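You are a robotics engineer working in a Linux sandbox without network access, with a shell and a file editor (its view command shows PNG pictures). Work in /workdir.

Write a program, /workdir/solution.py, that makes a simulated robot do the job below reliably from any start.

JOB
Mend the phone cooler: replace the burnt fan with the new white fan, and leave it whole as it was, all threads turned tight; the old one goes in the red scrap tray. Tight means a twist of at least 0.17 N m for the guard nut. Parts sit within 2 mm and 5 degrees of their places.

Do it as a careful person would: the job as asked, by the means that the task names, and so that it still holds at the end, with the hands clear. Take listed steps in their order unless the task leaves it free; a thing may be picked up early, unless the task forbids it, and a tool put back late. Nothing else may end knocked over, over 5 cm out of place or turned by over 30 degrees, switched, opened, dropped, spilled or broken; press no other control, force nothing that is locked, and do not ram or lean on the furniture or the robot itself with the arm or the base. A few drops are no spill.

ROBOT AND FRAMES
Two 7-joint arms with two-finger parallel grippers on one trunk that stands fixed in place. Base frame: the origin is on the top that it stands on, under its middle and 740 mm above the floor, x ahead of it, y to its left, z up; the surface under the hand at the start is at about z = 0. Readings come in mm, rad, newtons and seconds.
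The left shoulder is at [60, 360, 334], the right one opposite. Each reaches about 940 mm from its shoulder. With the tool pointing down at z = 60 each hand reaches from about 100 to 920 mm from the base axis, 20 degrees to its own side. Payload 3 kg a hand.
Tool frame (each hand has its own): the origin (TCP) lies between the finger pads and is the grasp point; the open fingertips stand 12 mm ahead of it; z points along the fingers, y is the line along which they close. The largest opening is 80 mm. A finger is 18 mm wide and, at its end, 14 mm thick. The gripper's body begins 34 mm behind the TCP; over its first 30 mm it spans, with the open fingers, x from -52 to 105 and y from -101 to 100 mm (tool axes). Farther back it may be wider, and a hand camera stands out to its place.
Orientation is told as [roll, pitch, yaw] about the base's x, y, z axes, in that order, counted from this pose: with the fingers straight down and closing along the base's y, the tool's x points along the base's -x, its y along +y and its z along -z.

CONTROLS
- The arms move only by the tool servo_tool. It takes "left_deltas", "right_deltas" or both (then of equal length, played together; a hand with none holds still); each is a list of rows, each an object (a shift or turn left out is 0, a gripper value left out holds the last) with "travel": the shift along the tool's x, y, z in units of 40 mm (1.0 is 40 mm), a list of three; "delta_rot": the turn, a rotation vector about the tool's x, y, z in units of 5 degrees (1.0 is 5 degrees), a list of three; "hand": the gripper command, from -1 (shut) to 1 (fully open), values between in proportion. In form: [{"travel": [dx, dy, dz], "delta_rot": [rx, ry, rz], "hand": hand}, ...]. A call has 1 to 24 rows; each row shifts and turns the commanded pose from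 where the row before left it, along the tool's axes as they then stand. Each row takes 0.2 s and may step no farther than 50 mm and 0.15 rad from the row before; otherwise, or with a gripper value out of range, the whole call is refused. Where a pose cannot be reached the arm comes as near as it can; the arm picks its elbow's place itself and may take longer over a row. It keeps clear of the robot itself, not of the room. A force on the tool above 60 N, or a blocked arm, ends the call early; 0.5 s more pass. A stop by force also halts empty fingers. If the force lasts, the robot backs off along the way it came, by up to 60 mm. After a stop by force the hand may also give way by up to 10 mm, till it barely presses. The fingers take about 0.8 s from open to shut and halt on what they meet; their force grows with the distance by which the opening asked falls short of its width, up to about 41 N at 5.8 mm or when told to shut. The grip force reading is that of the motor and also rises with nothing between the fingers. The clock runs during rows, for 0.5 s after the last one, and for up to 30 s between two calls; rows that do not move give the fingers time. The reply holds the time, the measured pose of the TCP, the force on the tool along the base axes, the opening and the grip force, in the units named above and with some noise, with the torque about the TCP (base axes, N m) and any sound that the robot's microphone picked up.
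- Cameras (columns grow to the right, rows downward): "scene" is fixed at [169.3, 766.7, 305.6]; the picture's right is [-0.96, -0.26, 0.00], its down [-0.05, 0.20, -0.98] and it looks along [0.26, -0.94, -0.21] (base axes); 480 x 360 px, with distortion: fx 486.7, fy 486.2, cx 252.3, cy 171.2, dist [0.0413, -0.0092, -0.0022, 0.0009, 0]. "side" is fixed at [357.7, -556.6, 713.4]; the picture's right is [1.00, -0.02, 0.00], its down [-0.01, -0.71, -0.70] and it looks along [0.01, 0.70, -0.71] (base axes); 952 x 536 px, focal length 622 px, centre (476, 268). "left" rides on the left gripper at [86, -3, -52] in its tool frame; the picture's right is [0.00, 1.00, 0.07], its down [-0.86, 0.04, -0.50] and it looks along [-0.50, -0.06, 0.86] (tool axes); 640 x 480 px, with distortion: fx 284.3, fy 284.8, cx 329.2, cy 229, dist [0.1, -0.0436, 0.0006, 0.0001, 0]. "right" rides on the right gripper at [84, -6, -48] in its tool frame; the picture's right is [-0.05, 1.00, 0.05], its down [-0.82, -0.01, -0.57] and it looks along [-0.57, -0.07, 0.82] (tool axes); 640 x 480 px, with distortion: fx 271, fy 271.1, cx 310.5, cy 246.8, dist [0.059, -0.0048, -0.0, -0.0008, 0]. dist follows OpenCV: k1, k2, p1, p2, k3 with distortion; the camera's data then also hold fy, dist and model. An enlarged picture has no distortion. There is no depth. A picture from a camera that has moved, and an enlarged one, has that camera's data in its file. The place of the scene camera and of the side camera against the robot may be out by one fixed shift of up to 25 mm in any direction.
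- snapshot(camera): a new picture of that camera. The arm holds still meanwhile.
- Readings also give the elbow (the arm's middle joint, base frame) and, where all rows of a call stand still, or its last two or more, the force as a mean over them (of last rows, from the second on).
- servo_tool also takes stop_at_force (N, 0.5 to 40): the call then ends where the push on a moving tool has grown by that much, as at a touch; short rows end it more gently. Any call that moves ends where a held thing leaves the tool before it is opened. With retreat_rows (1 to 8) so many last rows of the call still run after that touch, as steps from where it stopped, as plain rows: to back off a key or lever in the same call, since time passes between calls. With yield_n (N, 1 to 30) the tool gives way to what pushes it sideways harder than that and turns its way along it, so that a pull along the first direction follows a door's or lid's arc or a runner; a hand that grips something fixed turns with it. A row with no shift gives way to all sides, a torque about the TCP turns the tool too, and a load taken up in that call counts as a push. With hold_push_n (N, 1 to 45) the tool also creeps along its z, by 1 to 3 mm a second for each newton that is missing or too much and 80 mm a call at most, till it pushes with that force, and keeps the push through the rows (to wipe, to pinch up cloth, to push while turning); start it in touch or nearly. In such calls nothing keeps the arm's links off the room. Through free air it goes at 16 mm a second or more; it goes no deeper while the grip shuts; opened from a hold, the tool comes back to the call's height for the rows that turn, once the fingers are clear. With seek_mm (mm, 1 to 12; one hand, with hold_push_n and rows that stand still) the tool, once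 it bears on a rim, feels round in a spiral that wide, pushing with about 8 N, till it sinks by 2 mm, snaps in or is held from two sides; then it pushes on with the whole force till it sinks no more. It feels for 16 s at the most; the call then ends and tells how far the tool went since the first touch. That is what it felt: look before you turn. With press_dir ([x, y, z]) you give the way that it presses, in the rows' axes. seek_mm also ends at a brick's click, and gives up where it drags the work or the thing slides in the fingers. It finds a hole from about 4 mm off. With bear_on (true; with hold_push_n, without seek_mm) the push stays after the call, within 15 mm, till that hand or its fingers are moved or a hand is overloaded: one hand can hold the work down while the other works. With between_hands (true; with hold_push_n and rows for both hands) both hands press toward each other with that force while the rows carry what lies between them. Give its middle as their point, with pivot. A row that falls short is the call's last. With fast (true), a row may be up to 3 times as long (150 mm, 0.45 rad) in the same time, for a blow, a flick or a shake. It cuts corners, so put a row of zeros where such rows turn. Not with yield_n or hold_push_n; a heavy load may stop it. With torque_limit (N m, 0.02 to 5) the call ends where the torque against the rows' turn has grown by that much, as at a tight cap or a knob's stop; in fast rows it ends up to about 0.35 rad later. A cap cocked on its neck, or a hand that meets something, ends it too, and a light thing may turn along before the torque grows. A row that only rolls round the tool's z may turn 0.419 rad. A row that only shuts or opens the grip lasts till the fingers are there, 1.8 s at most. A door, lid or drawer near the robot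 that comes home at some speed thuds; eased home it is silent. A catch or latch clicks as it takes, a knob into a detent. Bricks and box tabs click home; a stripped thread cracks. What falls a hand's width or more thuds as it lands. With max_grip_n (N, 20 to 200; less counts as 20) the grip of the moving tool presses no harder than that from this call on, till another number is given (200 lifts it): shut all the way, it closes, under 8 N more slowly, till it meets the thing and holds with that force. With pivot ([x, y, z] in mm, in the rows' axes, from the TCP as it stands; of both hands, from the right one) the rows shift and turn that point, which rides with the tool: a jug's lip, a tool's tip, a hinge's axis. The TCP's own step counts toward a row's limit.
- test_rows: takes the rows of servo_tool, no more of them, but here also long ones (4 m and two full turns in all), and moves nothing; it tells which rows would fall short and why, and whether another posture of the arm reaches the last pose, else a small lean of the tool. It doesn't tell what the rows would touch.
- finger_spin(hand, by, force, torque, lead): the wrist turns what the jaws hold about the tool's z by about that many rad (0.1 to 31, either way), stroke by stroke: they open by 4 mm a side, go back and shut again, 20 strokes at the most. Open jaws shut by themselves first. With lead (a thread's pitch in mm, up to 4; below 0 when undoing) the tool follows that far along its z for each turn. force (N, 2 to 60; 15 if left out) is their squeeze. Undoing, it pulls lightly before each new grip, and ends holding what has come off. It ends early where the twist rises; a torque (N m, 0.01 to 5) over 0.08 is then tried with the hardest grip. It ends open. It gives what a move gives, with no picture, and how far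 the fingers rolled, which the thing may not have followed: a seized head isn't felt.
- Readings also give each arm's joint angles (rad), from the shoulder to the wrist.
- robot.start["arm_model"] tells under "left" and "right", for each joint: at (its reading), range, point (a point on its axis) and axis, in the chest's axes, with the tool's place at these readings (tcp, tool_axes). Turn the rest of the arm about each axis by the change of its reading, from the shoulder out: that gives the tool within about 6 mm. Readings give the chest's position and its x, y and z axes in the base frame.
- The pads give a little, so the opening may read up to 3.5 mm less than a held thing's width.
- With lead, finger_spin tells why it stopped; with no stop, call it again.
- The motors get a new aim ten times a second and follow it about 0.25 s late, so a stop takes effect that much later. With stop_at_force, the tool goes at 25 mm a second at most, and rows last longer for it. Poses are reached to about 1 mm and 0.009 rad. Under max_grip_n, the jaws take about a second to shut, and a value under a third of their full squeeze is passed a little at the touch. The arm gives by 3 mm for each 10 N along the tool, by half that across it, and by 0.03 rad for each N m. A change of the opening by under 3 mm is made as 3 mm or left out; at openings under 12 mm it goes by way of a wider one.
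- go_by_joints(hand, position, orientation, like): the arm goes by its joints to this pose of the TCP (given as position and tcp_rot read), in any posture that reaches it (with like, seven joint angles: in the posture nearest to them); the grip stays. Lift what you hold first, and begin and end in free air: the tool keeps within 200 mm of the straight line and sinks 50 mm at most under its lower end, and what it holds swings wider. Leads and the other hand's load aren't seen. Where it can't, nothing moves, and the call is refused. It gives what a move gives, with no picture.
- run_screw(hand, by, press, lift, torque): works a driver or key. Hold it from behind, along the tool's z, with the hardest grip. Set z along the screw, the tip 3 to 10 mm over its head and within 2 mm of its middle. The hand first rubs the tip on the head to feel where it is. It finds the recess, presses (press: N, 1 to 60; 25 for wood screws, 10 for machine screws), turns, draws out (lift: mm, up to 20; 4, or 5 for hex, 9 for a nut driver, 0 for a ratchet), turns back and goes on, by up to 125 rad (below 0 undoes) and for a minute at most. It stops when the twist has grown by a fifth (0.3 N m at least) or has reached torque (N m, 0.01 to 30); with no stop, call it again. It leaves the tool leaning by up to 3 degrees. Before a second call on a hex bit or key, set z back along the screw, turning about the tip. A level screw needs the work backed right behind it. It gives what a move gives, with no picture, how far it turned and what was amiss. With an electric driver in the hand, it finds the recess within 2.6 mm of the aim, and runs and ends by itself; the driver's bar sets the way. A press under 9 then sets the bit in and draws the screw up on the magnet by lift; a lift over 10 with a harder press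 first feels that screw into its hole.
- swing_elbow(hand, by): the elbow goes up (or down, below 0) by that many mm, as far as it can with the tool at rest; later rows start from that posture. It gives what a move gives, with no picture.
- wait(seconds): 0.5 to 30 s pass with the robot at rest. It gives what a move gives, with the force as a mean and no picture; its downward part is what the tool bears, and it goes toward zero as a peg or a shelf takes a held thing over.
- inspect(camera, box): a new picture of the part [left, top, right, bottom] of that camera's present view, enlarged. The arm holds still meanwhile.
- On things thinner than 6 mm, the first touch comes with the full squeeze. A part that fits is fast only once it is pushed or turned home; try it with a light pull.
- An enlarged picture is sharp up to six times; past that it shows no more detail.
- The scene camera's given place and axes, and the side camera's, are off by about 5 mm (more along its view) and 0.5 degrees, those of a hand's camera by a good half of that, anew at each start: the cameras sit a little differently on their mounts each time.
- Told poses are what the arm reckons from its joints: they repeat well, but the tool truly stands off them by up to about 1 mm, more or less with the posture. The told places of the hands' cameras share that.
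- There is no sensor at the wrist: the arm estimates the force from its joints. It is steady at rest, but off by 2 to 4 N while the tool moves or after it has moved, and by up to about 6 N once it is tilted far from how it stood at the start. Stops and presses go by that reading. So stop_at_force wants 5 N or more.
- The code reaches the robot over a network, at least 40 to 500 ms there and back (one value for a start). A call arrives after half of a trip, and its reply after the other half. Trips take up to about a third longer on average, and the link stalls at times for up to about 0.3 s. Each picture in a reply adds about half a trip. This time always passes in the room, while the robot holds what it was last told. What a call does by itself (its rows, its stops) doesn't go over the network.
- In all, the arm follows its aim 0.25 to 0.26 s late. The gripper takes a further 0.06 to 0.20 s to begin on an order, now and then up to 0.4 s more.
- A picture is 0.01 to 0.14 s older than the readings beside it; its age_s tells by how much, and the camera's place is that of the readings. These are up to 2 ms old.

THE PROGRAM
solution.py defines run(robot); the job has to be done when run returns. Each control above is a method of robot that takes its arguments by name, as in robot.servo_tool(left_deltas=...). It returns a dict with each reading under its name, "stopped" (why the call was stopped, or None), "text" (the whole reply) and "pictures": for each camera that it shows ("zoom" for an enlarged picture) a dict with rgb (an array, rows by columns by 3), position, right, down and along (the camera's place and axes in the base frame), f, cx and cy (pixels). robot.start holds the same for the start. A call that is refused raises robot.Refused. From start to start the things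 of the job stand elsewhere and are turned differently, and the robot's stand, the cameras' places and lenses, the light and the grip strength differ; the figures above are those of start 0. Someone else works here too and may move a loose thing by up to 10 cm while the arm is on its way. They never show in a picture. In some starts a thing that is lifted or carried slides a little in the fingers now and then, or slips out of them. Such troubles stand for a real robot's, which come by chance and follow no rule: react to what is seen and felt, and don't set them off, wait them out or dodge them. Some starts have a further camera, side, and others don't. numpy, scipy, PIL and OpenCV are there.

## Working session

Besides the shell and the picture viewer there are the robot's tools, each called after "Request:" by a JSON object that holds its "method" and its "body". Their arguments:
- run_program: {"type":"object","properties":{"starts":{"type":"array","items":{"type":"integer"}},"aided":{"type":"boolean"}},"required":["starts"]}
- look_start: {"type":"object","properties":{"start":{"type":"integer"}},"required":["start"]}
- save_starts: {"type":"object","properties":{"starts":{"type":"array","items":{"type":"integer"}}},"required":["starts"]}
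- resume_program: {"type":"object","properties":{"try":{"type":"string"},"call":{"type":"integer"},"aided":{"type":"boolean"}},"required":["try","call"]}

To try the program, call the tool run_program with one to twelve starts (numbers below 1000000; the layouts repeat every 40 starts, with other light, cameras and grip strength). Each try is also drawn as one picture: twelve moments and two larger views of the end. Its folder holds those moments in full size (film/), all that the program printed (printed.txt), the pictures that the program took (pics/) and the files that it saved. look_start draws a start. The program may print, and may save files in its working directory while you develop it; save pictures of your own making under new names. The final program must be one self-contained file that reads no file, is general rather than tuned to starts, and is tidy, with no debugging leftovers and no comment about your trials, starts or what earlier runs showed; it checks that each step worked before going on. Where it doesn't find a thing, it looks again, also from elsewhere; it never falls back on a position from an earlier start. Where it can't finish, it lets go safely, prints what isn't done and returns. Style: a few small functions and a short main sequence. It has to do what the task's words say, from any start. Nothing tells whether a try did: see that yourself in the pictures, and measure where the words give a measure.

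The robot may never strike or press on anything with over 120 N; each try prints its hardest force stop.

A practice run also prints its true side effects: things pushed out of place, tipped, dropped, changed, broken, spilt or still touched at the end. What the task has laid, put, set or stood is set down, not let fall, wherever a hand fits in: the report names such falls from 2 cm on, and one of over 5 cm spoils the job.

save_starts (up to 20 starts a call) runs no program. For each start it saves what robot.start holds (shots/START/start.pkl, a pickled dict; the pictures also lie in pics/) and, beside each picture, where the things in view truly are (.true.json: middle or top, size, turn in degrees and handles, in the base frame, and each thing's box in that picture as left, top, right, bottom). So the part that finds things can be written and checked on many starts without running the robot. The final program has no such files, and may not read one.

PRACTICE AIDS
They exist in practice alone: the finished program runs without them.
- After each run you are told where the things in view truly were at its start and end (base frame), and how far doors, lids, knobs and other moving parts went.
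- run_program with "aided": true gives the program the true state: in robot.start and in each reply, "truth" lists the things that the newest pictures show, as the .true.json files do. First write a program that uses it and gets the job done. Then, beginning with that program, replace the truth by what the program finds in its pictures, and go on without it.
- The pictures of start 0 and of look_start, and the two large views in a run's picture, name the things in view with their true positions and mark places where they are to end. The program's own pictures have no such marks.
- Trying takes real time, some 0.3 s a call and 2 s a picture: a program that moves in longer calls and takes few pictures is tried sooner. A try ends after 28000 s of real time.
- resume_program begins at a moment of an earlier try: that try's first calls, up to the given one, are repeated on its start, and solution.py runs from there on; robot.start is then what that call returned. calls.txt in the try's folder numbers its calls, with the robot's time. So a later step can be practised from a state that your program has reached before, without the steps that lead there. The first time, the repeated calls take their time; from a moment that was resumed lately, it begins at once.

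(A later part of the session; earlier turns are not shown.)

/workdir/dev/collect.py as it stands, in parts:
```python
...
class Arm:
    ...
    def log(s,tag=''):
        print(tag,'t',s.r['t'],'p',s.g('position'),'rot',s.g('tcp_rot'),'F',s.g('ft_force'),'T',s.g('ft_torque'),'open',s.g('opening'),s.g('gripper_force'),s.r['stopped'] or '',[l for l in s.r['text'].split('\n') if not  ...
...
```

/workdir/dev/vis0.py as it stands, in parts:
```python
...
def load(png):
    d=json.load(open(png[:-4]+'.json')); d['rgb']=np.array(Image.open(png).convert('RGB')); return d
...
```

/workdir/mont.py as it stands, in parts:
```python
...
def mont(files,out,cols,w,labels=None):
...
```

```bash
cd /workdir && cat dev/vis0.py && cat dev/t1.py && cat dev/t2.py && cat mont.py && cat tab.py
```

```text
import numpy as np, cv2, json, pickle, glob
from scipy.optimize import minimize
from scipy.spatial.transform import Rotation as Rot
from PIL import Image
class View:
    def __init__(s,pic,shift=0):
        s.rgb=np.asarray(pic['rgb'],np.uint8); s.eye=np.array(pic['position'],float)+shift
        s.axes=np.array([pic['right'],pic['down'],pic['along']],float); s.f=pic['f']; s.c=np.array([pic['cx'],pic['cy']]); s.fields={}
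    def project(s,P):
        q=(P-s.eye)@s.axes.T
        return q[...,:2]/q[...,2:]*s.f+s.c
    def ray(s,uv):
        uv=np.asarray(uv,float); return np.concatenate([(uv-s.c)/s.f,np.ones(uv.shape[:-1]+(1,))],-1)@s.axes
    def field(s,sig):
        if sig not in s.fields:
            L=cv2.GaussianBlur(np.log(s.rgb.astype(np.float32)+20),(0,0),sig)
            gy,gx=np.gradient(L,axis=(0,1))
            a=(gx*gx-gy*gy).sum(2); b=2*(gx*gy).sum(2); m=np.sqrt((gx*gx+gy*gy).sum(2))+1e-9
            k=2*int(2*sig)+1
            top=cv2.GaussianBlur(cv2.dilate(m,np.ones((k,k),np.uint8)),(0,0),sig)
            s.fields[sig]=(np.dstack([a,b])/(m*(top+0.04/sig))[...,None]).astype(np.float32)
        return s.fields[sig]
    def edges(s,P,T,sig):
        uv=s.project(P); t=s.project(P+T*0.1)-uv
        u=uv.astype(np.float32).reshape(-1,uv.shape[-2],2)
        F=cv2.remap(s.field(sig),u,None,cv2.INTER_LINEAR).reshape(uv.shape)
        tx,ty=t[...,0],t[...,1]
        return (F[...,0]*(ty*ty-tx*tx)-F[...,1]*2*tx*ty)/(tx*tx+ty*ty+1e-12)
def load(png):
    d=json.load(open(png[:-4]+'.json')); d['rgb']=np.array(Image.open(png).convert('RGB')); return d
def arc(r,z,half,facing,n=48,lo=0):
    a=np.radians(np.linspace(lo,half,n//2,endpoint=False)+(half-lo)/n); a=facing+np.r_[a,-a]
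    return np.c_[r*np.cos(a),r*np.sin(a),np.full(len(a),z)],np.c_[-np.sin(a),np.cos(a),0*a]
def draw(v,P,col=(255,255,0),im=None,k=2):
    im=cv2.resize(v.rgb,None,fx=k,fy=k,interpolation=cv2.INTER_CUBIC) if im is None else im
    for u in (v.project(P)+.5)*k-.5: cv2.circle(im,(int(u[0]*16),int(u[1]*16)),20,col,-1,cv2.LINE_AA,4)
    return im
import sys; sys.path.insert(0,'dev'); sys.path.insert(0,'.')
from vis0 import *
G=[(28.5,8,180),(27.3,8,180),(29,0,70)]
out=[]
for k,(s,c,D) in enumerate([(9,[283,131,41],61),(0,[355,72,46],58),(10,[315,279,40],62)]):
    sh=[r for t,r in pickle.load(open(f'runs/019_start{s}/shots.pkl','rb')) if t=='nut' and 'zoom' in r['pictures']]
    V=[View(r['pictures']['zoom']) for r in sh]
    def sc(x,sig,M=G):
        t=0
        for v,r in zip(V,sh):
            o=x[:3]-r['R']@[0,x[4],0]; f=np.arctan2(*(v.eye-o)[1::-1])
            P,T=map(np.vstack,zip(*[arc(*m,f) for m in M])); t+=v.edges(P*x[3]/29+o,T,sig).mean()
        return t/3
    best=None
    for dz in (-4,-2,0,2,4):
      for dy in (-3,0,3):
        x=np.r_[c,D/2,dy].astype(float); x[2]+=dz
        for sig in (8,4,2,1):
            o=minimize(lambda x:-sc(x,sig),x,method='Nelder-Mead',options=dict(initial_simplex=x+np.r_[np.zeros((1,5)),np.eye(5)]*sig/8,xatol=.02,fatol=1e-3)); x=o.x
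        if best is None or o.fun<best.fun: best=o
    x=best.x; print(s,x.round(2),best.fun)
    rs=np.arange(1,31,.1); zs=np.arange(-30,22,.1); H=np.zeros((len(zs),len(rs)))
    for v,r in zip(V,sh):
        o=x[:3]-r['R']@[0,x[4],0]; f=np.arctan2(*(v.eye-o)[1::-1])
        for i,z in enumerate(zs):
            P,T=arc(1,0,180 if z>1 else 70,f)
            H[i]+=v.edges((P*rs[:,None,None]+[0,0,z])*x[3]/29+o,T,1).mean(-1)/3
    out.append(cv2.resize(np.clip(H[::-1]*360,0,255).astype(np.uint8),None,fx=1.6,fy=1.6))
    m=(H==cv2.dilate(H,np.ones((5,5))))&(H>.3)
    print(sorted([(round(float(rs[j]),1),round(float(zs[i]),1),round(float(H[i,j]),2)) for i,j in zip(*np.nonzero(m))],key=lambda t:-t[2])[:26])
cv2.imwrite("v/m.png",np.hstack(out))
import sys; sys.path.insert(0,'dev')
from vis0 import *
rows=[]
for s in (9,0,10):
    sh=[r for t,r in pickle.load(open(f'runs/019_start{s}/shots.pkl','rb')) if t.startswith('finger') and 'zoom' in r['pictures']]
    row=[]
    for r,sg in ((sh[0],-1),(sh[1],1),(sh[2],-1),(sh[2],1)):
        v=View(r['pictures']['zoom'])
        y,z=np.meshgrid(np.arange(-8,24,.1),np.arange(-14,20,.1))
        P=np.dstack([0*y+9,sg*(y+r['op']/2),z])@r['R'].T+r['p']
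        im=cv2.remap(v.rgb,v.project(P).astype(np.float32),None,cv2.INTER_CUBIC)
        im=(255*(im/255)**.6).astype(np.uint8)
        for a in range(-5,24,5):
            for b in range(-10,20,5): cv2.circle(im,(int((a+8)*10),int((b+14)*10)),3 if a==b==0 else 1,(255,0,0),-1)
        row.append(im)
    rows.append(np.hstack(row))
Image.fromarray(np.vstack(rows)).save('v/m.png')
import sys
from PIL import Image, ImageDraw
def mont(files,out,cols,w,labels=None):
    ims=[Image.open(f).convert('RGB') if isinstance(f,str) else f for f in files]
    h=max(int(i.height*w/i.width) for i in ims)
    rows=(len(ims)+cols-1)//cols
    M=Image.new('RGB',(cols*w,rows*h))
    for k,i in enumerate(ims):
        j=i.resize((w,int(i.height*w/i.width)),Image.LANCZOS)
        d=ImageDraw.Draw(j); d.text((3,3),labels[k] if labels else (files[k][-28:] if isinstance(files[k],str) else str(k)),fill=(255,255,0))
        M.paste(j,((k%cols)*w,(k//cols)*h))
    M.save(out)
if __name__=='__main__':
    mont(sys.argv[4:],sys.argv[1],int(sys.argv[2]),int(sys.argv[3]))
import json,glob,pickle,sys
names=set()
for s in map(int,sys.argv[1:]):
    th={}
    for f in glob.glob(f'shots/{s}/pics/*.true.json'):
        for t in json.load(open(f))['things']:
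            if 'centre' in t and 'size' in t: th[t['name']]=t
            elif 'top' not in t: names.add(json.dumps(t))
    st=pickle.load(open(f'shots/{s}/start.pkl','rb'))
    g=lambda n:(f"{[int(v) for v in th[n]['centre'][:2]]} y{int(th[n]['yaw'])} z{[int(v) for v in th[n]['foot_top_z']]}" if n in th else '-')
    print(s,len(st['pictures']),'foot',g('cooler foot'),th.get('cooler foot',{}).get('size',[0])[0],'nut',g('guard nut').split('] ')[-1],'W',g('white fan'),th.get('white fan',{}).get('tilt'),'tray',g('red scrap tray'),'leaf',g('phone cooler leaflet').split(' z')[0], [n for n in th if n not in ('burnt fan','cooler foot','fan guard','fan shroud','guard nut','heat sink','parts bin','phone cooler leaflet','red scrap tray','repair pallet','white fan')])
```

```bash
cd /workdir && for s in 4 7 8 11 15 17; do echo "== $s"; head -c 1800 runs/020_start$s/printed.txt; done; ls runs/020_start4 runs/020_start4/film
```

```text
== 4
touch 61.0 49.0
off after 12 u 0.931
   held guard nut [-0.1 -0.3 -9.6] 0
put guard nut -0.3 the force on the tool changed by as much
   grip fan guard [  0.8   0.5 -11.6] 51.7
   held fan guard [  1.6  -0.2 -11.3] 11
put fan guard 20.6 the force on the tool changed by as much
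   grip fan shroud [ 0.3  0.  -8. ] 53.0
   held fan shroud [ 0.3 -0.5 -8.7] 0
put fan shroud -0.1 the force on the tool changed by as much
MOVED burnt fan [293.0, -18.0, 20.0] [294.0, -11.0, 20.0]
   grip burnt fan [-25.4   8.3   8.8] 22.9
   held burnt fan [-25.4   8.    8.7] 90
put burnt fan 4.3 the force on the tool changed by as much
Traceback (most recent call last):
  File "solution.py", line 99, in run
    try: go(robot,a)
         ~~^^^^^^^^^
  File "solution.py", line 148, in go
    a.move([*a.cp[:2],top+25]); a.move([*c[:2],top+25]); a.rows([{}]); a.see('cooler foot','bare')
                                                                       ~~~~~^^^^^^^^^^^^^^^^^^^^^^
  File "solution.py", line 96, in see
    t=s.T[n]; s.zb(cube(t['centre'],t['size'][0]/2+8,t['size'][2]/2+4),tag+':'+n)
              ~~~~^^^^^^^^^^^^^^^^^^^^^^^^^^^^^^^^^^^^^^^^^^^^^^^^^^^^^^^^^^^^^^^
  File "solution.py", line 94, in zb
    u=project(pic,pts); s.box([*np.maximum(u.min(0),0),*np.minimum(u.max(0),[640,480])],tag)
                        ~~~~~^^^^^^^^^^^^^^^^^^^^^^^^^^^^^^^^^^^^^^^^^^^^^^^^^^^^^^^^^^^^^^^
  File "solution.py", line 90, in box
    r=s.robot.inspect(camera='left',box=[int(v) for v in box]); s.T.update(truth(r))
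touch 67.5 56.0
off after 11 u 0.948
   held guard nut [-1.3 -0.6 -8.1] 0
put guard nut -0.9 the force on the tool changed by as much
   grip fan guard [ -0.3  -0.4 -11.4] 53.2
   held fan guard [  0.1  -0.8 -11.5] 11
put fan guard 29.2 the force on the tool changed by as much
   grip fan shroud [-0.6 -0.7 -8. ] 53.8
   held fan shroud [-1.  -0.2 -7.7] 0
put fan shroud 0.2 the force on the tool changed by as much
MOVED burnt fan [293.0, -23.0, 24.0] [294.0, -33.0, 24.0]
MOVED burnt fan [294.0, -33.0, 24.0] [296.0, -37.0, 25.0]
   grip burnt fan [-4.5 -8.6 -6.2] 45.2
   held burnt fan [-3.6 -6.1 -8.7] 117
put burnt fan 18.5 the force on the tool changed by as much
   grip white fan [  0.8  -0.3 -14.9] 43.0
   held white fan [  1.3  -0.7 -14.9] 0
put white fan 27.7 the force on the tool changed by as much
   grip fan shroud [  0.3  -4.1 -11.2] 61.0
   held fan shroud [  1.4  -4.3 -12.1] 0
put fan shroud 30.6 the force on the tool changed by as much
Traceback (most recent call last):
  File "solution.py", line 99, in run
    try: go(robot,a)
         ~~^^^^^^^^^
  File "solution.py", line 150, in go
    a.zb(cube([*c[:2],top-5],12,8),'post')
    ~~~~^^^^^^^^^^^^^^^^^^^^^^^^^^^^^^^^^^
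  File "solution.py", line 94, in zb
    u=project(pic,pts); s.box([*np.maximum(u.min(0),0),*np.minimum(u.max(0),[640,480])],tag)
                        ~~~~~^^^^^^^^^^^^^^^^^^^^^^^^^^^^^^^^^^^^^^^^^^^^^^^^^^^^^^^^^^^^^^^
  File "solution.py", line 90, in box
    r=s.robot.inspect(camera='left',box=[int(v) for v in box]); s.T.update(truth(r))
touch 63.9 52.0
off after 14 u 1.017
   held guard nut [-0.2 -0.5 -8.9] 1
put guard nut -0.3 the force on the tool changed by as much
   grip fan guard [  0.1  -1.1 -10.2] 57.8
   held fan guard [ -0.4  -1.3 -10.9] 0
put fan guard 0.3 the force on the tool changed by as much
   grip fan shroud [-0.3 -1.2 -7. ] 58.2
   held fan shroud [-0.4 -0.4 -6.4] 0
put fan shroud -0.1 the force on the tool changed by as much
   grip burnt fan [ -0.1  -0.9 -11.1] 46.5
   held burnt fan [  1.1  -0.6 -10.8] 0
put burnt fan 1.1 the force on the tool changed by as much
   grip white fan [-1.7 -0.6 -8.5] 46.6
   held white fan [-2.1 -0.7 -8.5] 0
put white fan 17.8  the force on the tool changed by as muc
   grip fan shroud [ 0.4 -1.  -6.9] 58.2
   held fan shroud [ 1.  -0.4 -6.4] 0
put fan shroud -0.4 the force on the tool changed by as much
   grip fan guard [ -0.2  -0.4 -11.2] 56.8
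   held fan guard [ -0.3  -1.1 -11. ] 0
put fan guard 7.3  the force on the tool changed by as muc
   grip guard nut [ 0.3 -0.2 -8.8] 23.4
   held guard nut [ 0.7 -0.4 -8.5] 0
put guard nut 0.7 the force on the tool changed by as much
tight after 14 -0.504
     guard nut [336.0, 1.0] y45.0 t0 z[40.0, 52.0] | fan guard [335.0, 0.0] y-78.0 t0 z[32.0, 40.0] | cooler foot [336.0, 1.0] y-90.0 t0 z[2.0, 48.0]
== 11
touch 69.5 57.0
off after 14 u 1.052
   held guard nut [-1.  -0.9 -7.7] 0
put guard nut -0.5 the force on the tool changed by as much
   grip fan guard [ -0.7  -0.8 -10.7] 59.0
   held fan guard [ -1.   -0.9 -11.4] 18
put fan guard 23.7 the force on the tool changed by as much
   grip fan shroud [ 0.  -0.7 -6.6] 60.7
   held fan shroud [ 0.2  0.1 -6.5] 0
put fan shroud -0.1 the force on the tool changed by as much
   grip burnt fan [-0.9 -0.9 -0.5] 50.9
   held burnt fan [-104.6 -208.9  -78.4] 174
put burnt fan 11.1 
   grip white fan [ -3.   0. -27.] 0.0
   held white fan [  26.5 -182.8  -81.2] 0
put white fan 10.7 
   grip fan shroud [ -2.7  -0.3 -20.2] 60.0
   held fan shroud [ -1.9  -0.8 -19.8] 0
put fan shroud 60.2 the force on the tool changed by as much
   grip fan guard [  0.2  -0.4 -10.8] 58.6
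   held fan guard [ -0.5  -0.4 -10.8] 180
put fan guard 23.0 the force on the tool changed by as much
   grip guard nut [ 0.8 -0.2 -7.4] 24.0
   held guard nut [ 1.1 -0.2 -7.8] 0
put guard nut 8.2 the force on the tool changed by as much
tight after 15 -0.033
     guard nut [539.0, -2.0] y-65.0 t0 z[-6.0, 6.0] | fan guard [146.0, -5.0] y-165.0 t0 z[-6.0, 2.0] | cooler foot [449.0, 341.0] y91.0 t124 z[-17.0, 60.0]
== 15
touch 73.6 61.0
off after 12 u 1.069
   held guard nut [ 0.  0. -7.] 0
put guard nut -1.3 the force on the tool changed by as much
   grip fan guard [  0.    0.1 -10.6] 60.2
   held fan guard [  0.2   0.5 -10.2] 19
put fan guard 24.1 the force on the tool changed by as much
   grip fan shroud [ 0.1  0.  -9.8] 61.8
   held fan shroud [ -0.2   0.  -10.2] 1
put fan shroud 4.3 the force on the tool changed by as much
MOVED burnt fan [314.0, 88.0, 30.0] [327.0, 97.0, 30.0]
MOVED burnt fan [327.0, 97.0, 30.0] [334.0, 106.0, 27.0]
   grip burnt fan [ 6.5  0.9 -6.5] 50.5
   held burnt fan [ -47.  -243.3  -62. ] 170
put burnt fan 11.2 the force on the tool changed by as much
Traceback (most recent call last):
  File "solution.py", line 99, in run
    try: go(robot,a)
         ~~^^^^^^^^^
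  File "solution.py", line 148, in go
    a.move([*a.cp[:2],top+25]); a.move([*c[:2],top+25]); a.rows([{}]); a.see('cooler foot','bare')
                                                                       ~~~~~^^^^^^^^^^^^^^^^^^^^^^
  File "solution.py", line 96, in see
    t=s.T[n]; s.zb(cube(t['centre'],t['size'][0]/2+8,t['size'][2]/2+4),tag+':'+n)
              ~~~~^^^^^^^^^^^^^^^^^^^^^^^^^^^^^^^^^^^^^^^^^^^^^^^^^^^^^^^^^^^^^^^
  File "solution.py", line 94, in zb
    u=project(pic,pts); s.box([*np.maximum(u.min(0),0),*np.minimum(u.max(0),[640,480])],tag)
                        ~~~~~^^^^^^^^^^^^^^^^^^^^^^^^^^^^^^^^^^^^^^^^^^^^^^^^^^^^^^^^^^^^^^^
  File "solution.py", line 90, in box
    r=s.robot.inspect(camera='left',box=[int(v) for v in box]); s.T.update(truth(r))
touch 70.4 58.0
off after 9 u 0.983
   held guard nut [ 0.   0.9 -8.7] 0
put guard nut -0.7 the force on the tool changed by as much
   grip fan guard [ -0.2   0.6 -10.5] 55.4
   held fan guard [  0.7   1.3 -10. ] 17
put fan guard 3.6 the force on the tool changed by as much
   grip fan shroud [ 2.2  1.2 -6.1] 56.4
   held fan shroud [ 2.   1.  -6.2] 5
put fan shroud 0.4 the force on the tool changed by as much
   grip burnt fan [ 1.1  1.  -7.5] 46.1
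   held burnt fan [ 1.4  0.2 -7.3] 5
put burnt fan 4.6 the force on the tool changed by as much
   grip white fan [ 1.5  1.4 -9.2] 44.4
   held white fan [ 1.8  1.1 -9.1] 0
put white fan 27.6 the force on the tool changed by as much
   grip fan shroud [ 0.2  0.7 -8.1] 56.2
   held fan shroud [-0.4  0.8 -8. ] 0
put fan shroud 4.9 the force on the tool changed by as much
   grip fan guard [  0.6   1.3 -11.2] 55.2
   held fan guard [  0.6   0.7 -11.9] 0
put fan guard 18.5 the force on the tool changed by as much
   grip guard nut [-0.5  1.4 -8.2] 22.1
   held guard nut [-1.   0.9 -9. ] 0
put guard nut 4.4 the force on the tool changed by as much
tight after 1 -0.953
     guard nut [327.0, 47.0] y-131.0 t5 z[52.0, 66.0] | fan guard [325.0, 114.0] y-30.0 t6 z[9.0, 25.0] | cooler foot [330.0, 47.0] y-86.0 t5 z[10.0, 59.0]
runs/020_start4:
calls.txt
data.pkl
film
film.png
pics
printed.txt
solution.py

runs/020_start4/film:
00_0s.png
01_18s.png
02_39s.png
03_58s.png
04_75s.png
05_93s.png
06_112s.png
07_134s.png
08_159s.png
09_186s.png
10_220s.png
11_249s.png
```

```bash
cd /workdir && cat > dev/m1.py <<'E'
import sys,pickle; sys.path.insert(0,'.')
from mont import *
import numpy as np
run,starts,tags,cols,w=sys.argv[1],sys.argv[2].split(','),sys.argv[3].split(','),int(sys.argv[4]),int(sys.argv[5])
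ims=[];lab=[]
for s in starts:
    D=pickle.load(open(f'runs/{run}_start{s}/data.pkl','rb'))
    for i,d in enumerate(D):
        if 'pic' in d and d['tag'] in tags: ims.append(Image.fromarray(np.asarray(d['pic']['rgb'],np.uint8))); lab.append(f"{s} {i} {d['tag']}")
mont(ims,'v/m.png',cols,w,lab)
E
python dev/m1.py 020 4,7,11 "take:fan guard,grip:fan guard,held:fan guard" 4 400
```

```text
(no output)
```

View /workdir/v/m.png

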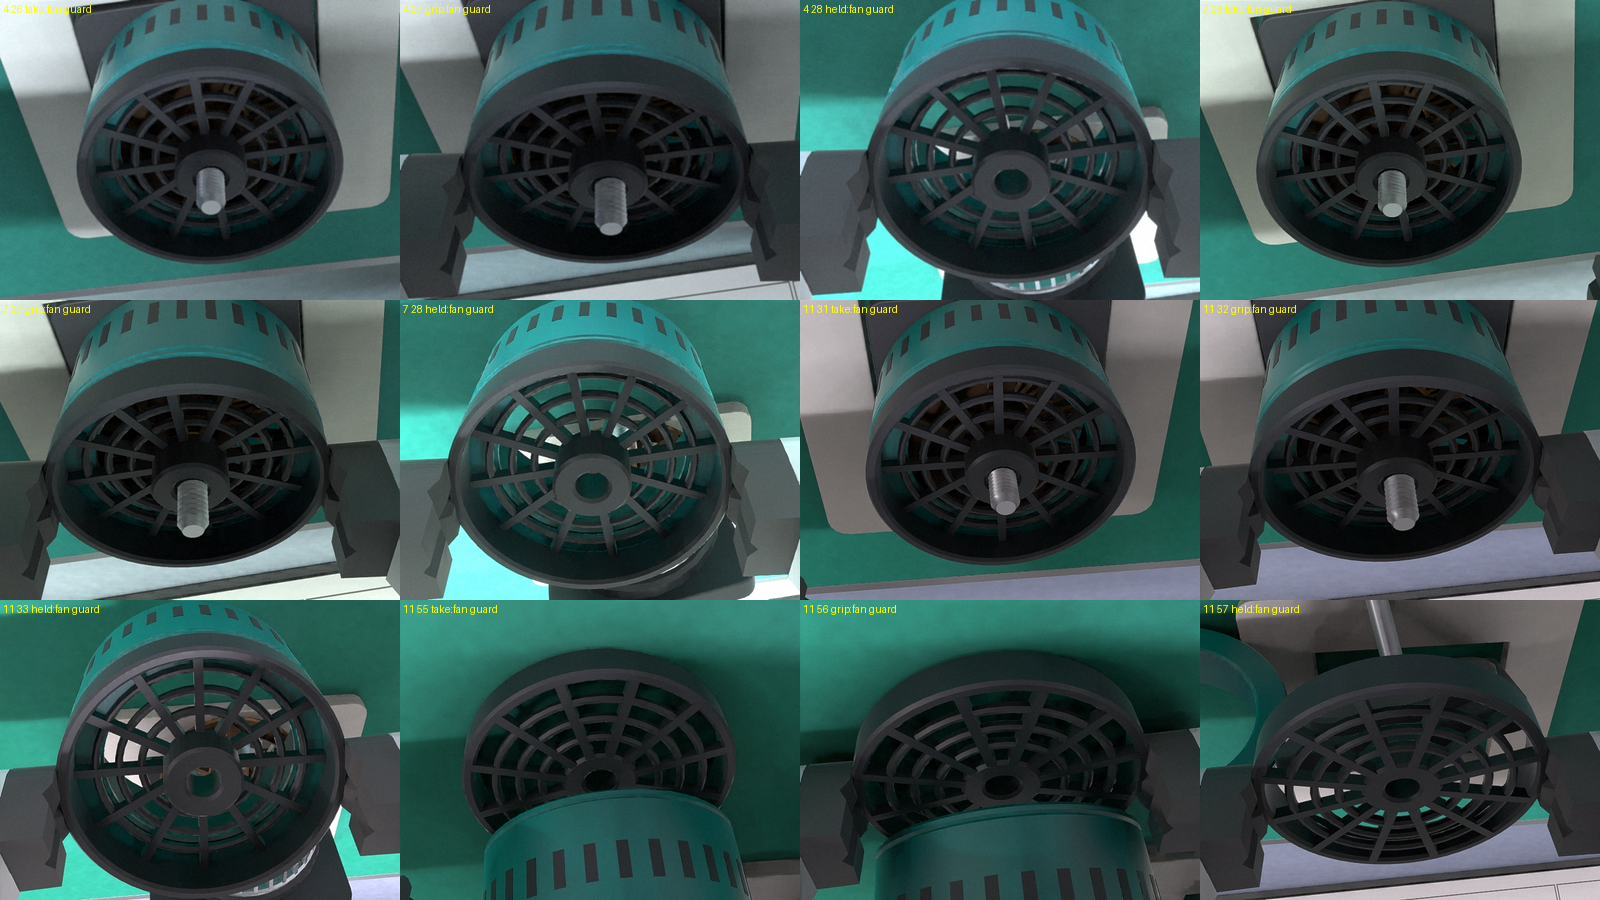

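```bash
cd /workdir && python dev/m1.py 020 4,7,15 "put:fan guard,take:fan shroud,grip:fan shroud,held:fan shroud,put:fan shroud,take:burnt fan,grip:burnt fan" 8 240
```

```text
(no output)
```

View /workdir/v/m.png

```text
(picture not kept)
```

```bash
cd /workdir && cat > dev/p1.py <<'E'
import sys,pickle
import numpy as np
D=pickle.load(open(f'runs/{sys.argv[1]}/data.pkl','rb'))
lo,hi=int(sys.argv[2]),int(sys.argv[3])
for i,d in enumerate(D[lo:hi],lo):
    if 'T' not in d: continue
    T=d['T']
    print(i,d['tag'],d['p'].round(0),d['op'],' | '.join(f"{n.split()[-1][:4]} {[int(x) for x in T[n]['centre']]} t{T[n]['tilt']}" for n in ('cooler foot','heat sink','burnt fan','fan shroud','fan guard') if n in T))
E
python dev/p1.py 020_start4 25 40;  python dev/p1.py 020_start15 25 40
```

```text
25 put:guard nut [243.  87.  48.] 29.7 foot [338, -3, 24] t0 | sink [338, -3, 15] t0 | fan [338, -3, 23] t0 | shro [338, -3, 19] t0 | guar [338, -3, 33] t0
26 take:fan guard [338.  -3.  75.] 67.7 foot [338, -3, 24] t0 | sink [338, -3, 15] t0 | fan [338, -3, 23] t0 | shro [338, -3, 19] t0 | guar [338, -3, 33] t0
27 grip:fan guard [337.  -4.  45.] 51.7 foot [338, -3, 24] t0 | sink [338, -2, 15] t0 | fan [338, -3, 23] t0 | shro [338, -3, 19] t0 | guar [338, -3, 33] t0
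28 held:fan guard [242. -13.  67.] 51.6 foot [291, -8, 29] t101 | sink [299, -7, 31] t101 | fan [292, -8, 30] t101 | shro [246, -13, 42] t11 | guar [244, -13, 56] t11
29 put:fan guard [243. -15.  68.] 61.6 foot [294, -18, 22] t148 | sink [296, -18, 26] t157 | fan [293, -18, 20] t157 | shro [245, -15, 14] t0 | guar [245, -15, 28] t0
30 take:fan shroud [246. -15.  52.] 67.7 foot [294, -18, 22] t148 | sink [296, -18, 26] t157 | fan [293, -18, 20] t157 | shro [245, -15, 14] t0 | guar [245, -15, 28] t0
31 grip:fan shroud [245. -15.  22.] 53.0 foot [294, -18, 22] t148 | sink [296, -18, 26] t157 | fan [293, -18, 20] t157 | shro [245, -15, 14] t0 | guar [245, -15, 28] t0
32 held:fan shroud [ 243. -112.   72.] 52.9 foot [294, -18, 22] t148 | sink [297, -18, 26] t156 | fan [293, -18, 20] t156 | shro [243, -113, 63] t0 | guar [243, -112, 78] t0
33 put:fan shroud [ 242. -113.   52.] 61.9 foot [294, -18, 22] t148 | sink [297, -18, 26] t156 | fan [293, -18, 20] t156 | shro [243, -114, 14] t0 | guar [243, -114, 28] t0
34 take:burnt fan [293. -17.  50.] 56.9 foot [295, -12, 22] t148 | sink [297, -14, 26] t156 | fan [294, -11, 20] t156 | shro [243, -114, 14] t0 | guar [243, -114, 28] t0
35 take:burnt fan [294. -10.  48.] 56.9 foot [294, -11, 22] t149 | sink [296, -13, 26] t156 | fan [294, -10, 20] t156 | shro [243, -114, 14] t0 | guar [243, -114, 28] t0
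36 grip:burnt fan [293. -10.  22.] 22.9 foot [268, -2, 31] t90 | sink [268, -10, 31] t90 | fan [268, -2, 31] t90 | shro [243, -114, 14] t0 | guar [243, -114, 28] t0
37 held:burnt fan [331. 197.  67.] 22.9 foot [306, 206, 76] t89 | sink [306, 198, 76] t90 | fan [306, 205, 76] t90 | shro [243, -114, 14] t0 | guar [243, -114, 28] t0
38 put:burnt fan [331. 196.  56.] 50.8 foot [305, 211, 27] t109 | sink [306, 203, 29] t109 | fan [305, 210, 28] t109 | shro [243, -114, 14] t0 | guar [243, -114, 28] t0
25 put:guard nut [261. 190.  53.] 34.4 foot [356, 100, 33] t0 | sink [356, 100, 24] t0 | fan [356, 100, 32] t0 | shro [356, 100, 28] t0 | guar [356, 100, 44] t0
26 take:fan guard [356. 100.  85.] 75.4 foot [356, 100, 33] t0 | sink [356, 100, 24] t0 | fan [356, 100, 32] t0 | shro [356, 100, 28] t0 | guar [356, 100, 44] t0
27 grip:fan guard [356. 101.  55.] 60.2 foot [356, 100, 33] t0 | sink [356, 100, 24] t0 | fan [356, 100, 32] t0 | shro [356, 100, 28] t0 | guar [356, 101, 44] t0
28 held:fan guard [262.  90.  80.] 60.2 foot [311, 100, 41] t88 | sink [319, 101, 41] t89 | fan [311, 100, 40] t88 | shro [268, 91, 54] t19 | guar [262, 91, 70] t19
29 put:fan guard [264.  89.  78.] 70.3 foot [316, 88, 31] t128 | sink [321, 87, 35] t136 | fan [315, 88, 29] t136 | shro [264, 91, 21] t0 | guar [264, 91, 38] t0
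30 take:fan shroud [264.  90.  58.] 76.4 foot [316, 88, 31] t128 | sink [321, 87, 35] t136 | fan [315, 88, 29] t136 | shro [264, 91, 21] t0 | guar [264, 91, 38] t0
31 grip:fan shroud [264.  90.  32.] 61.8 foot [316, 88, 31] t129 | sink [321, 87, 35] t134 | fan [315, 88, 30] t134 | shro [264, 90, 22] t0 | guar [263, 90, 38] t0
32 held:fan shroud [260. -10.  84.] 61.8 foot [316, 88, 30] t129 | sink [321, 88, 35] t135 | fan [314, 88, 30] t135 | shro [260, -10, 74] t1 | guar [260, -10, 90] t1
33 put:fan shroud [260. -10.  62.] 69.7 foot [316, 88, 30] t129 | sink [321, 88, 35] t135 | fan [314, 88, 30] t135 | shro [260, -10, 21] t0 | guar [260, -10, 38] t0
34 take:burnt fan [313.  89.  46.] 63.6 foot [328, 97, 31] t129 | sink [334, 97, 35] t135 | fan [327, 97, 30] t135 | shro [260, -10, 21] t0 | guar [260, -10, 38] t0
35 take:burnt fan [327.  98.  48.] 63.8 foot [335, 105, 29] t140 | sink [338, 102, 33] t146 | fan [334, 106, 27] t146 | shro [260, -10, 21] t0 | guar [260, -10, 38] t0
36 grip:burnt fan [334. 108.  32.] 50.5 foot [343, 109, 28] t140 | sink [346, 108, 33] t148 | fan [341, 109, 26] t148 | shro [261, -10, 21] t0 | guar [260, -10, 38] t0
37 held:burnt fan [375. 348.  80.] 50.2 foot [382, 348, 72] t147 | sink [387, 348, 80] t147 | fan [328, 105, 18] t170 | shro [261, -10, 21] t0 | guar [260, -10, 38] t0
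38 put:burnt fan [376. 348.  68.] 58.1 foot [389, 367, 36] t130 | sink [389, 371, 33] t138 | fan [328, 105, 18] t170 | shro [261, -10, 21] t0 | guar [260, -10, 38] t0
```

```bash
cd /workdir && python dev/m1.py 020 8 "over,nest,held:guard nut,take:burnt fan,held:burnt fan,put:burnt fan,bare:cooler foot,take:white fan,held:white fan,put:white fan,take:guard nut" 4 480
```

```text
(no output)
```

View /workdir/v/m.png

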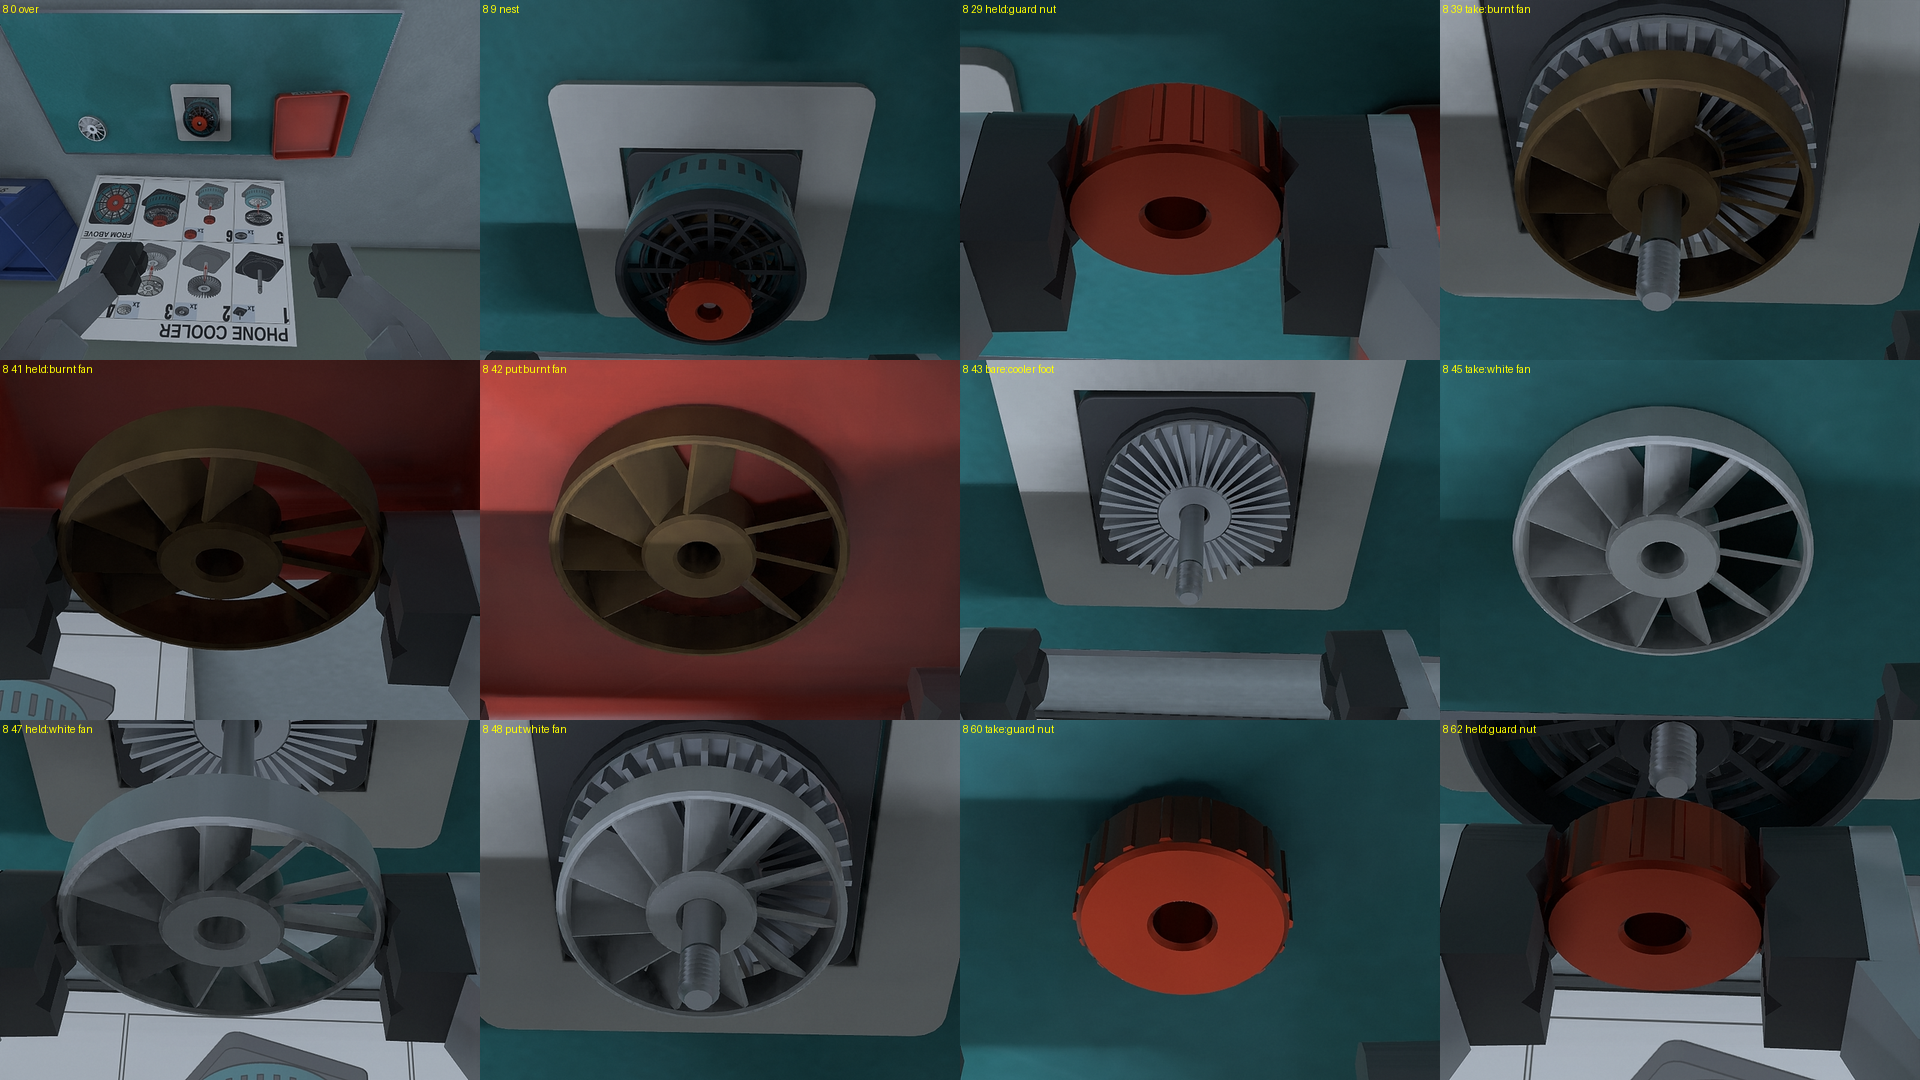

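```bash
cd /workdir && python -c "import scipy,cv2,numpy,sys;print(scipy.__version__,cv2.__version__,numpy.__version__,sys.version)"; cat > dev/vis1.py <<'E'
import numpy as np, cv2, pickle, time
from scipy.spatial.transform import Rotation
ALL, NEAR, FAR = (0,180), (0,70), (100,180)
def circles(*edges):
    out=[]
    for r,z,(lo,hi) in edges:
        n=int((hi-lo)/180*(8+r*.6))
        a=np.radians(lo+(hi-lo)*(np.arange(n)+.5)/n); a=np.r_[a,-a]
        out.append(np.c_[r*np.cos(a),r*np.sin(a),0*a+z,-np.sin(a),np.cos(a),0*a])
    return np.vstack(out)
def squares(*edges):
    out=[]
    for h,z,corner in edges:
        for c,s in ((1,0),(0,1),(-1,0),(0,-1)):
            out+=[[h*c-t*s,h*s+t*c,z,-s,c,0] for t in np.linspace(corner-h,h-corner,16)]
    return np.array(out)
class View:
    def __init__(s,pic,shift=0):
        s.rgb=np.asarray(pic['rgb'],np.uint8); s.eye=np.array(pic['position'],float)+shift
        s.axes=np.array([pic['right'],pic['down'],pic['along']],float); s.f=pic['f']; s.c=np.array([pic['cx'],pic['cy']]); s.fields={}
    def project(s,P):
        q=(P-s.eye)@s.axes.T
        return (q[...,:2]/q[...,2:]*s.f+s.c).astype(np.float32)
    def field(s,sig):
        if sig not in s.fields:
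            L=cv2.GaussianBlur(np.log(s.rgb.astype(np.float32)+20),(0,0),sig)
            gy,gx=np.gradient(L,axis=(0,1))
            a=(gx*gx-gy*gy).sum(2); b=2*(gx*gy).sum(2); m=np.sqrt((gx*gx+gy*gy).sum(2))+1e-9
            k=2*int(2*sig)+1
            top=cv2.GaussianBlur(cv2.dilate(m,np.ones((k,k),np.uint8)),(0,0),sig)
            s.fields[sig]=(np.dstack([a,b])/(m*(top+0.04/sig))[...,None]).astype(np.float32)
        return s.fields[sig]
    def match(s,M,poses,sig):
        R=Rotation.from_euler('XYZ',poses[:,3:]).as_matrix().transpose(0,2,1)
        P=M[:,:3]@R+poses[:,None,:3]
        uv=s.project(P); t=s.project(P+M[:,3:]@R)-uv
        F=cv2.remap(s.field(sig),uv,None,cv2.INTER_LINEAR)
        tx,ty=t[...,0],t[...,1]
        return ((F[...,0]*(ty*ty-tx*tx)-F[...,1]*2*tx*ty)/(tx*tx+ty*ty)).mean(1)
    def fit(s,M,guess,spread):
        rng=np.random.default_rng(0); spread=np.array(spread,float)
        ray=guess[:3]-s.eye; dist=np.linalg.norm(ray); size=np.abs(M[:,:2]).max()
        guess=np.r_[guess[:3],0,0,np.arctan2(-ray[1],-ray[0])]
        basis=np.vstack([np.diag([1,1,1,1/size,1/size,1/size]),np.r_[ray/size,0,0,0]])*(spread>0)
        poses=guess+spread*rng.uniform(-1,1,(5000,6))
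        for mm in (.8,.8,.5,.5,.3,.3,.2,.2,.12,.12,.07,.04,.02,.01):
            sc=s.match(M,poses,max(1.,mm*s.f/dist)); best=poses[np.argsort(-sc)[:int(5+60*mm)]]
            poses=np.vstack([best,rng.choice(best,600)+.6*mm*rng.normal(size=(600,7))@basis])
        return best[0],sc.max()
def draw(v,M,pose,im=None,col=(255,255,0)):
    im=v.rgb.copy() if im is None else im
    P=M[:,:3]@Rotation.from_euler('XYZ',pose[3:]).as_matrix().T+pose[:3]
    for u in v.project(P): cv2.circle(im,(int(u[0]*16),int(u[1]*16)),18,col,-1,cv2.LINE_AA,4)
    return im
def bottom(t): return np.r_[t['centre'][:2],t['centre'][2]-t['size'][2]/2]
def profile(v,pose,u,rs,zs,arc):
    H=np.zeros((len(zs),len(rs)))
    R=Rotation.from_euler('XYZ',pose[3:]).as_matrix()
    poses=np.tile(pose,(len(zs),1)); poses[:,:3]+=zs[:,None]*u*R[:,2]
    for j,r in enumerate(rs):
        M=circles((30,0,arc)); M[:,:2]*=r*u/30
        H[:,j]=v.match(M,poses,1.)
    return H
def peaks(H,rs,zs,th=.3,n=20):
    m=(H==cv2.dilate(H,np.ones((5,5))))&(H>th)
    return sorted([(round(float(rs[j]),1),round(float(zs[i]),1),round(float(H[i,j]),2)) for i,j in zip(*np.nonzero(m))],key=lambda t:-t[2])[:n]
E
cat > dev/t3.py <<'E'
import sys; sys.path.insert(0,'dev')
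from vis1 import *
np.set_printoptions(precision=2,suppress=True,linewidth=170)
COVER=circles((29,30.3,ALL),(28.4,31,ALL),(27.0,31,ALL),(29,23.5,NEAR),(29,.6,NEAR))
NUT=circles((12,11.4,ALL),(11.5,12,ALL),(4,12,ALL),(3.4,11.4,FAR))
cal={}
for s in (4,7,8,11,15,17):
    D=pickle.load(open(f'runs/020_start{s}/data.pkl','rb'))
    C=[d for d in D if d['tag']=='cooler']; T=C[0]['T']; A=[];b=[]
    for d in C:
        v=View(d['pic']); t=time.time(); x,sc=v.fit(COVER,bottom(T['fan shroud']),[12,12,12,.02,.02,0]); t=time.time()-t
        y,sn=v.fit(NUT,x[:3]+[0,0,32],[1,1,4,.02,.02,0])
        print('   ',v.rgb.shape,x[:3],np.degrees(x[3:5]),round(sc,2),'nut',y[:3]-x[:3],round(sn,2),round(t,2))
        A.append(np.c_[np.eye(3),-d['R'][:,:2],v.eye-x[:3]]); b.append(v.eye)
    A=np.vstack(A);b=np.concatenate(b); k=np.linalg.lstsq(A,b,rcond=None)[0]
    tz=[d for d in D if d['tag']=='touch'][0]['p'][2]
    top=k[2]+(y[2]-x[2]+12)*k[5]
    print(s,k,'res',np.abs(A@k-b).max().round(2),'D',(k[5]*58).round(2),T['fan guard']['size'],bottom(T['fan shroud']),'touch-top',(tz-top).round(2),T['guard nut']['foot_top_z'])
E
python dev/t3.py
```

```text
1.16.1 4.12.0 2.3.5 3.13.15 (main, Aug  5 2026, 12:25:43) [GCC 15.3.0]
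    (480, 640, 3) [343.75  -1.89  -0.51] [0.07 0.32] 0.6 nut [-0.67 -0.   32.39] 0.57 0.38
    (480, 640, 3) [338.23  -2.38   0.39] [-0.26  1.61] 0.62 nut [ 1.02  0.59 31.68] 0.54 0.29
    (480, 640, 3) [339.23  -9.48  -0.02] [ 0.19 -0.1 ] 0.63 nut [-0.07  2.36 33.69] 0.55 0.28
    (480, 640, 3) [332.11  -5.64   0.06] [-0.37 -0.27] 0.62 nut [ 0.02  0.67 31.59] 0.61 0.27
4 [337.84  -3.36  10.97  -1.65  -1.32   0.91] res 0.46 D 53.04 [54.0, 54.0, 7.0] [338.   -3.    8.5] touch-top 10.17 [38.0, 49.0]
    (480, 640, 3) [364.98 -24.06   9.68] [ 0.1  -0.01] 0.62 nut [-0.38 -0.06 31.4 ] 0.6 0.33
    (480, 640, 3) [361.6  -24.24   9.89] [-0.29  0.58] 0.6 nut [ 0.77  0.2  30.58] 0.57 0.3
    (480, 640, 3) [358.08 -25.14   9.65] [ 0.01 -0.01] 0.64 nut [ 0.04  0.06 31.13] 0.59 0.28
    (480, 640, 3) [356.94 -19.11   9.92] [-0.2   0.01] 0.63 nut [-1.01  0.38 30.15] 0.64 0.28
7 [361.07 -21.37  16.37  -0.82   2.69   0.95] res 0.14 D 54.96 [55.0, 55.0, 8.0] [361. -22.  15.] touch-top 11.18 [44.0, 56.0]
    (480, 640, 3) [331.55  -0.45   8.71] [-0.01  0.18] 0.64 nut [-0.35  0.01 31.31] 0.61 0.32
    (480, 640, 3) [332.15  -0.66   9.08] [-0.3   0.63] 0.58 nut [ 0.59  0.2  30.18] 0.6 0.27
    (480, 640, 3) [331.36   5.98   8.86] [0.18 0.19] 0.68 nut [ 0.11 -0.31 30.74] 0.58 0.3
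    (480, 640, 3) [337.39   6.77   8.89] [ 0.16 -0.03] 0.64 nut [-0.54 -0.1  30.48] 0.69 0.29
8 [334.75   2.88   7.75  -2.37   3.48   1.01] res 0.2 D 58.53 [59.0, 59.0, 8.0] [335.    2.    8.5] touch-top 13.28 [40.0, 52.0]
    (480, 640, 3) [352.8   -3.39  16.5 ] [-0.2  -0.01] 0.62 nut [-0.46  0.1  31.36] 0.59 0.31
    (480, 640, 3) [355.1  -3.7  16.6] [-0.53  0.48] 0.59 nut [ 0.67  0.57 30.36] 0.52 0.29
    (480, 640, 3) [355.13  -0.06  16.68] [-0.05  0.22] 0.66 nut [ 0.11  0.43 31.24] 0.59 0.29
    (480, 640, 3) [358.56  -2.2   16.58] [0.11 0.12] 0.63 nut [ 0.1  -0.02 31.  ] 0.64 0.32
11 [355.67  -3.06  11.58   0.57   0.38   1.04] res 0.15 D 60.36 [61.0, 61.0, 8.0] [356.  -3.  12.] touch-top 13.18 [45.0, 57.0]
    (480, 640, 3) [351.68 101.6   18.6 ] [-0.13  0.45] 0.65 nut [ 0.57  0.12 30.67] 0.6 0.29
    (480, 640, 3) [355.13 101.5   19.28] [-0.69  0.96] 0.57 nut [ 1.05  0.4  30.05] 0.5 0.32
    (480, 640, 3) [357.85 105.31  18.8 ] [ 0.43 -0.01] 0.65 nut [ 0.07 -0.37 30.84] 0.6 0.28
    (480, 640, 3) [361.49 100.07  18.74] [ 0.1  -0.47] 0.62 nut [-0.56 -0.05 30.66] 0.68 0.29
15 [356.58 100.48  11.36   0.01  -1.37   1.06] res 0.47 D 61.47 [62.0, 62.0, 9.0] [356. 100.  16.] touch-top 17.03 [48.0, 61.0]
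    (480, 640, 3) [327.44  44.17  10.76] [-0.67  0.35] 0.63 nut [-0.75  0.43 32.2 ] 0.62 0.33
    (480, 640, 3) [326.95  43.74  10.77] [-0.64 -1.33] 0.58 nut [-0.68  0.28 31.05] 0.58 0.28
    (480, 640, 3) [324.98  45.51  10.87] [0.37 0.59] 0.67 nut [ 0.38  1.04 32.41] 0.6 0.28
    (480, 640, 3) [326.14  47.8   10.98] [ 0.58 -0.2 ] 0.65 nut [-0.2  -0.35 31.33] 0.64 0.28
17 [326.93  45.94  11.83  -0.17   1.94   0.99] res 0.23 D 57.55 [57.0, 57.0, 8.0] [326.   46.   15.5] touch-top 15.57 [46.0, 58.0]
```

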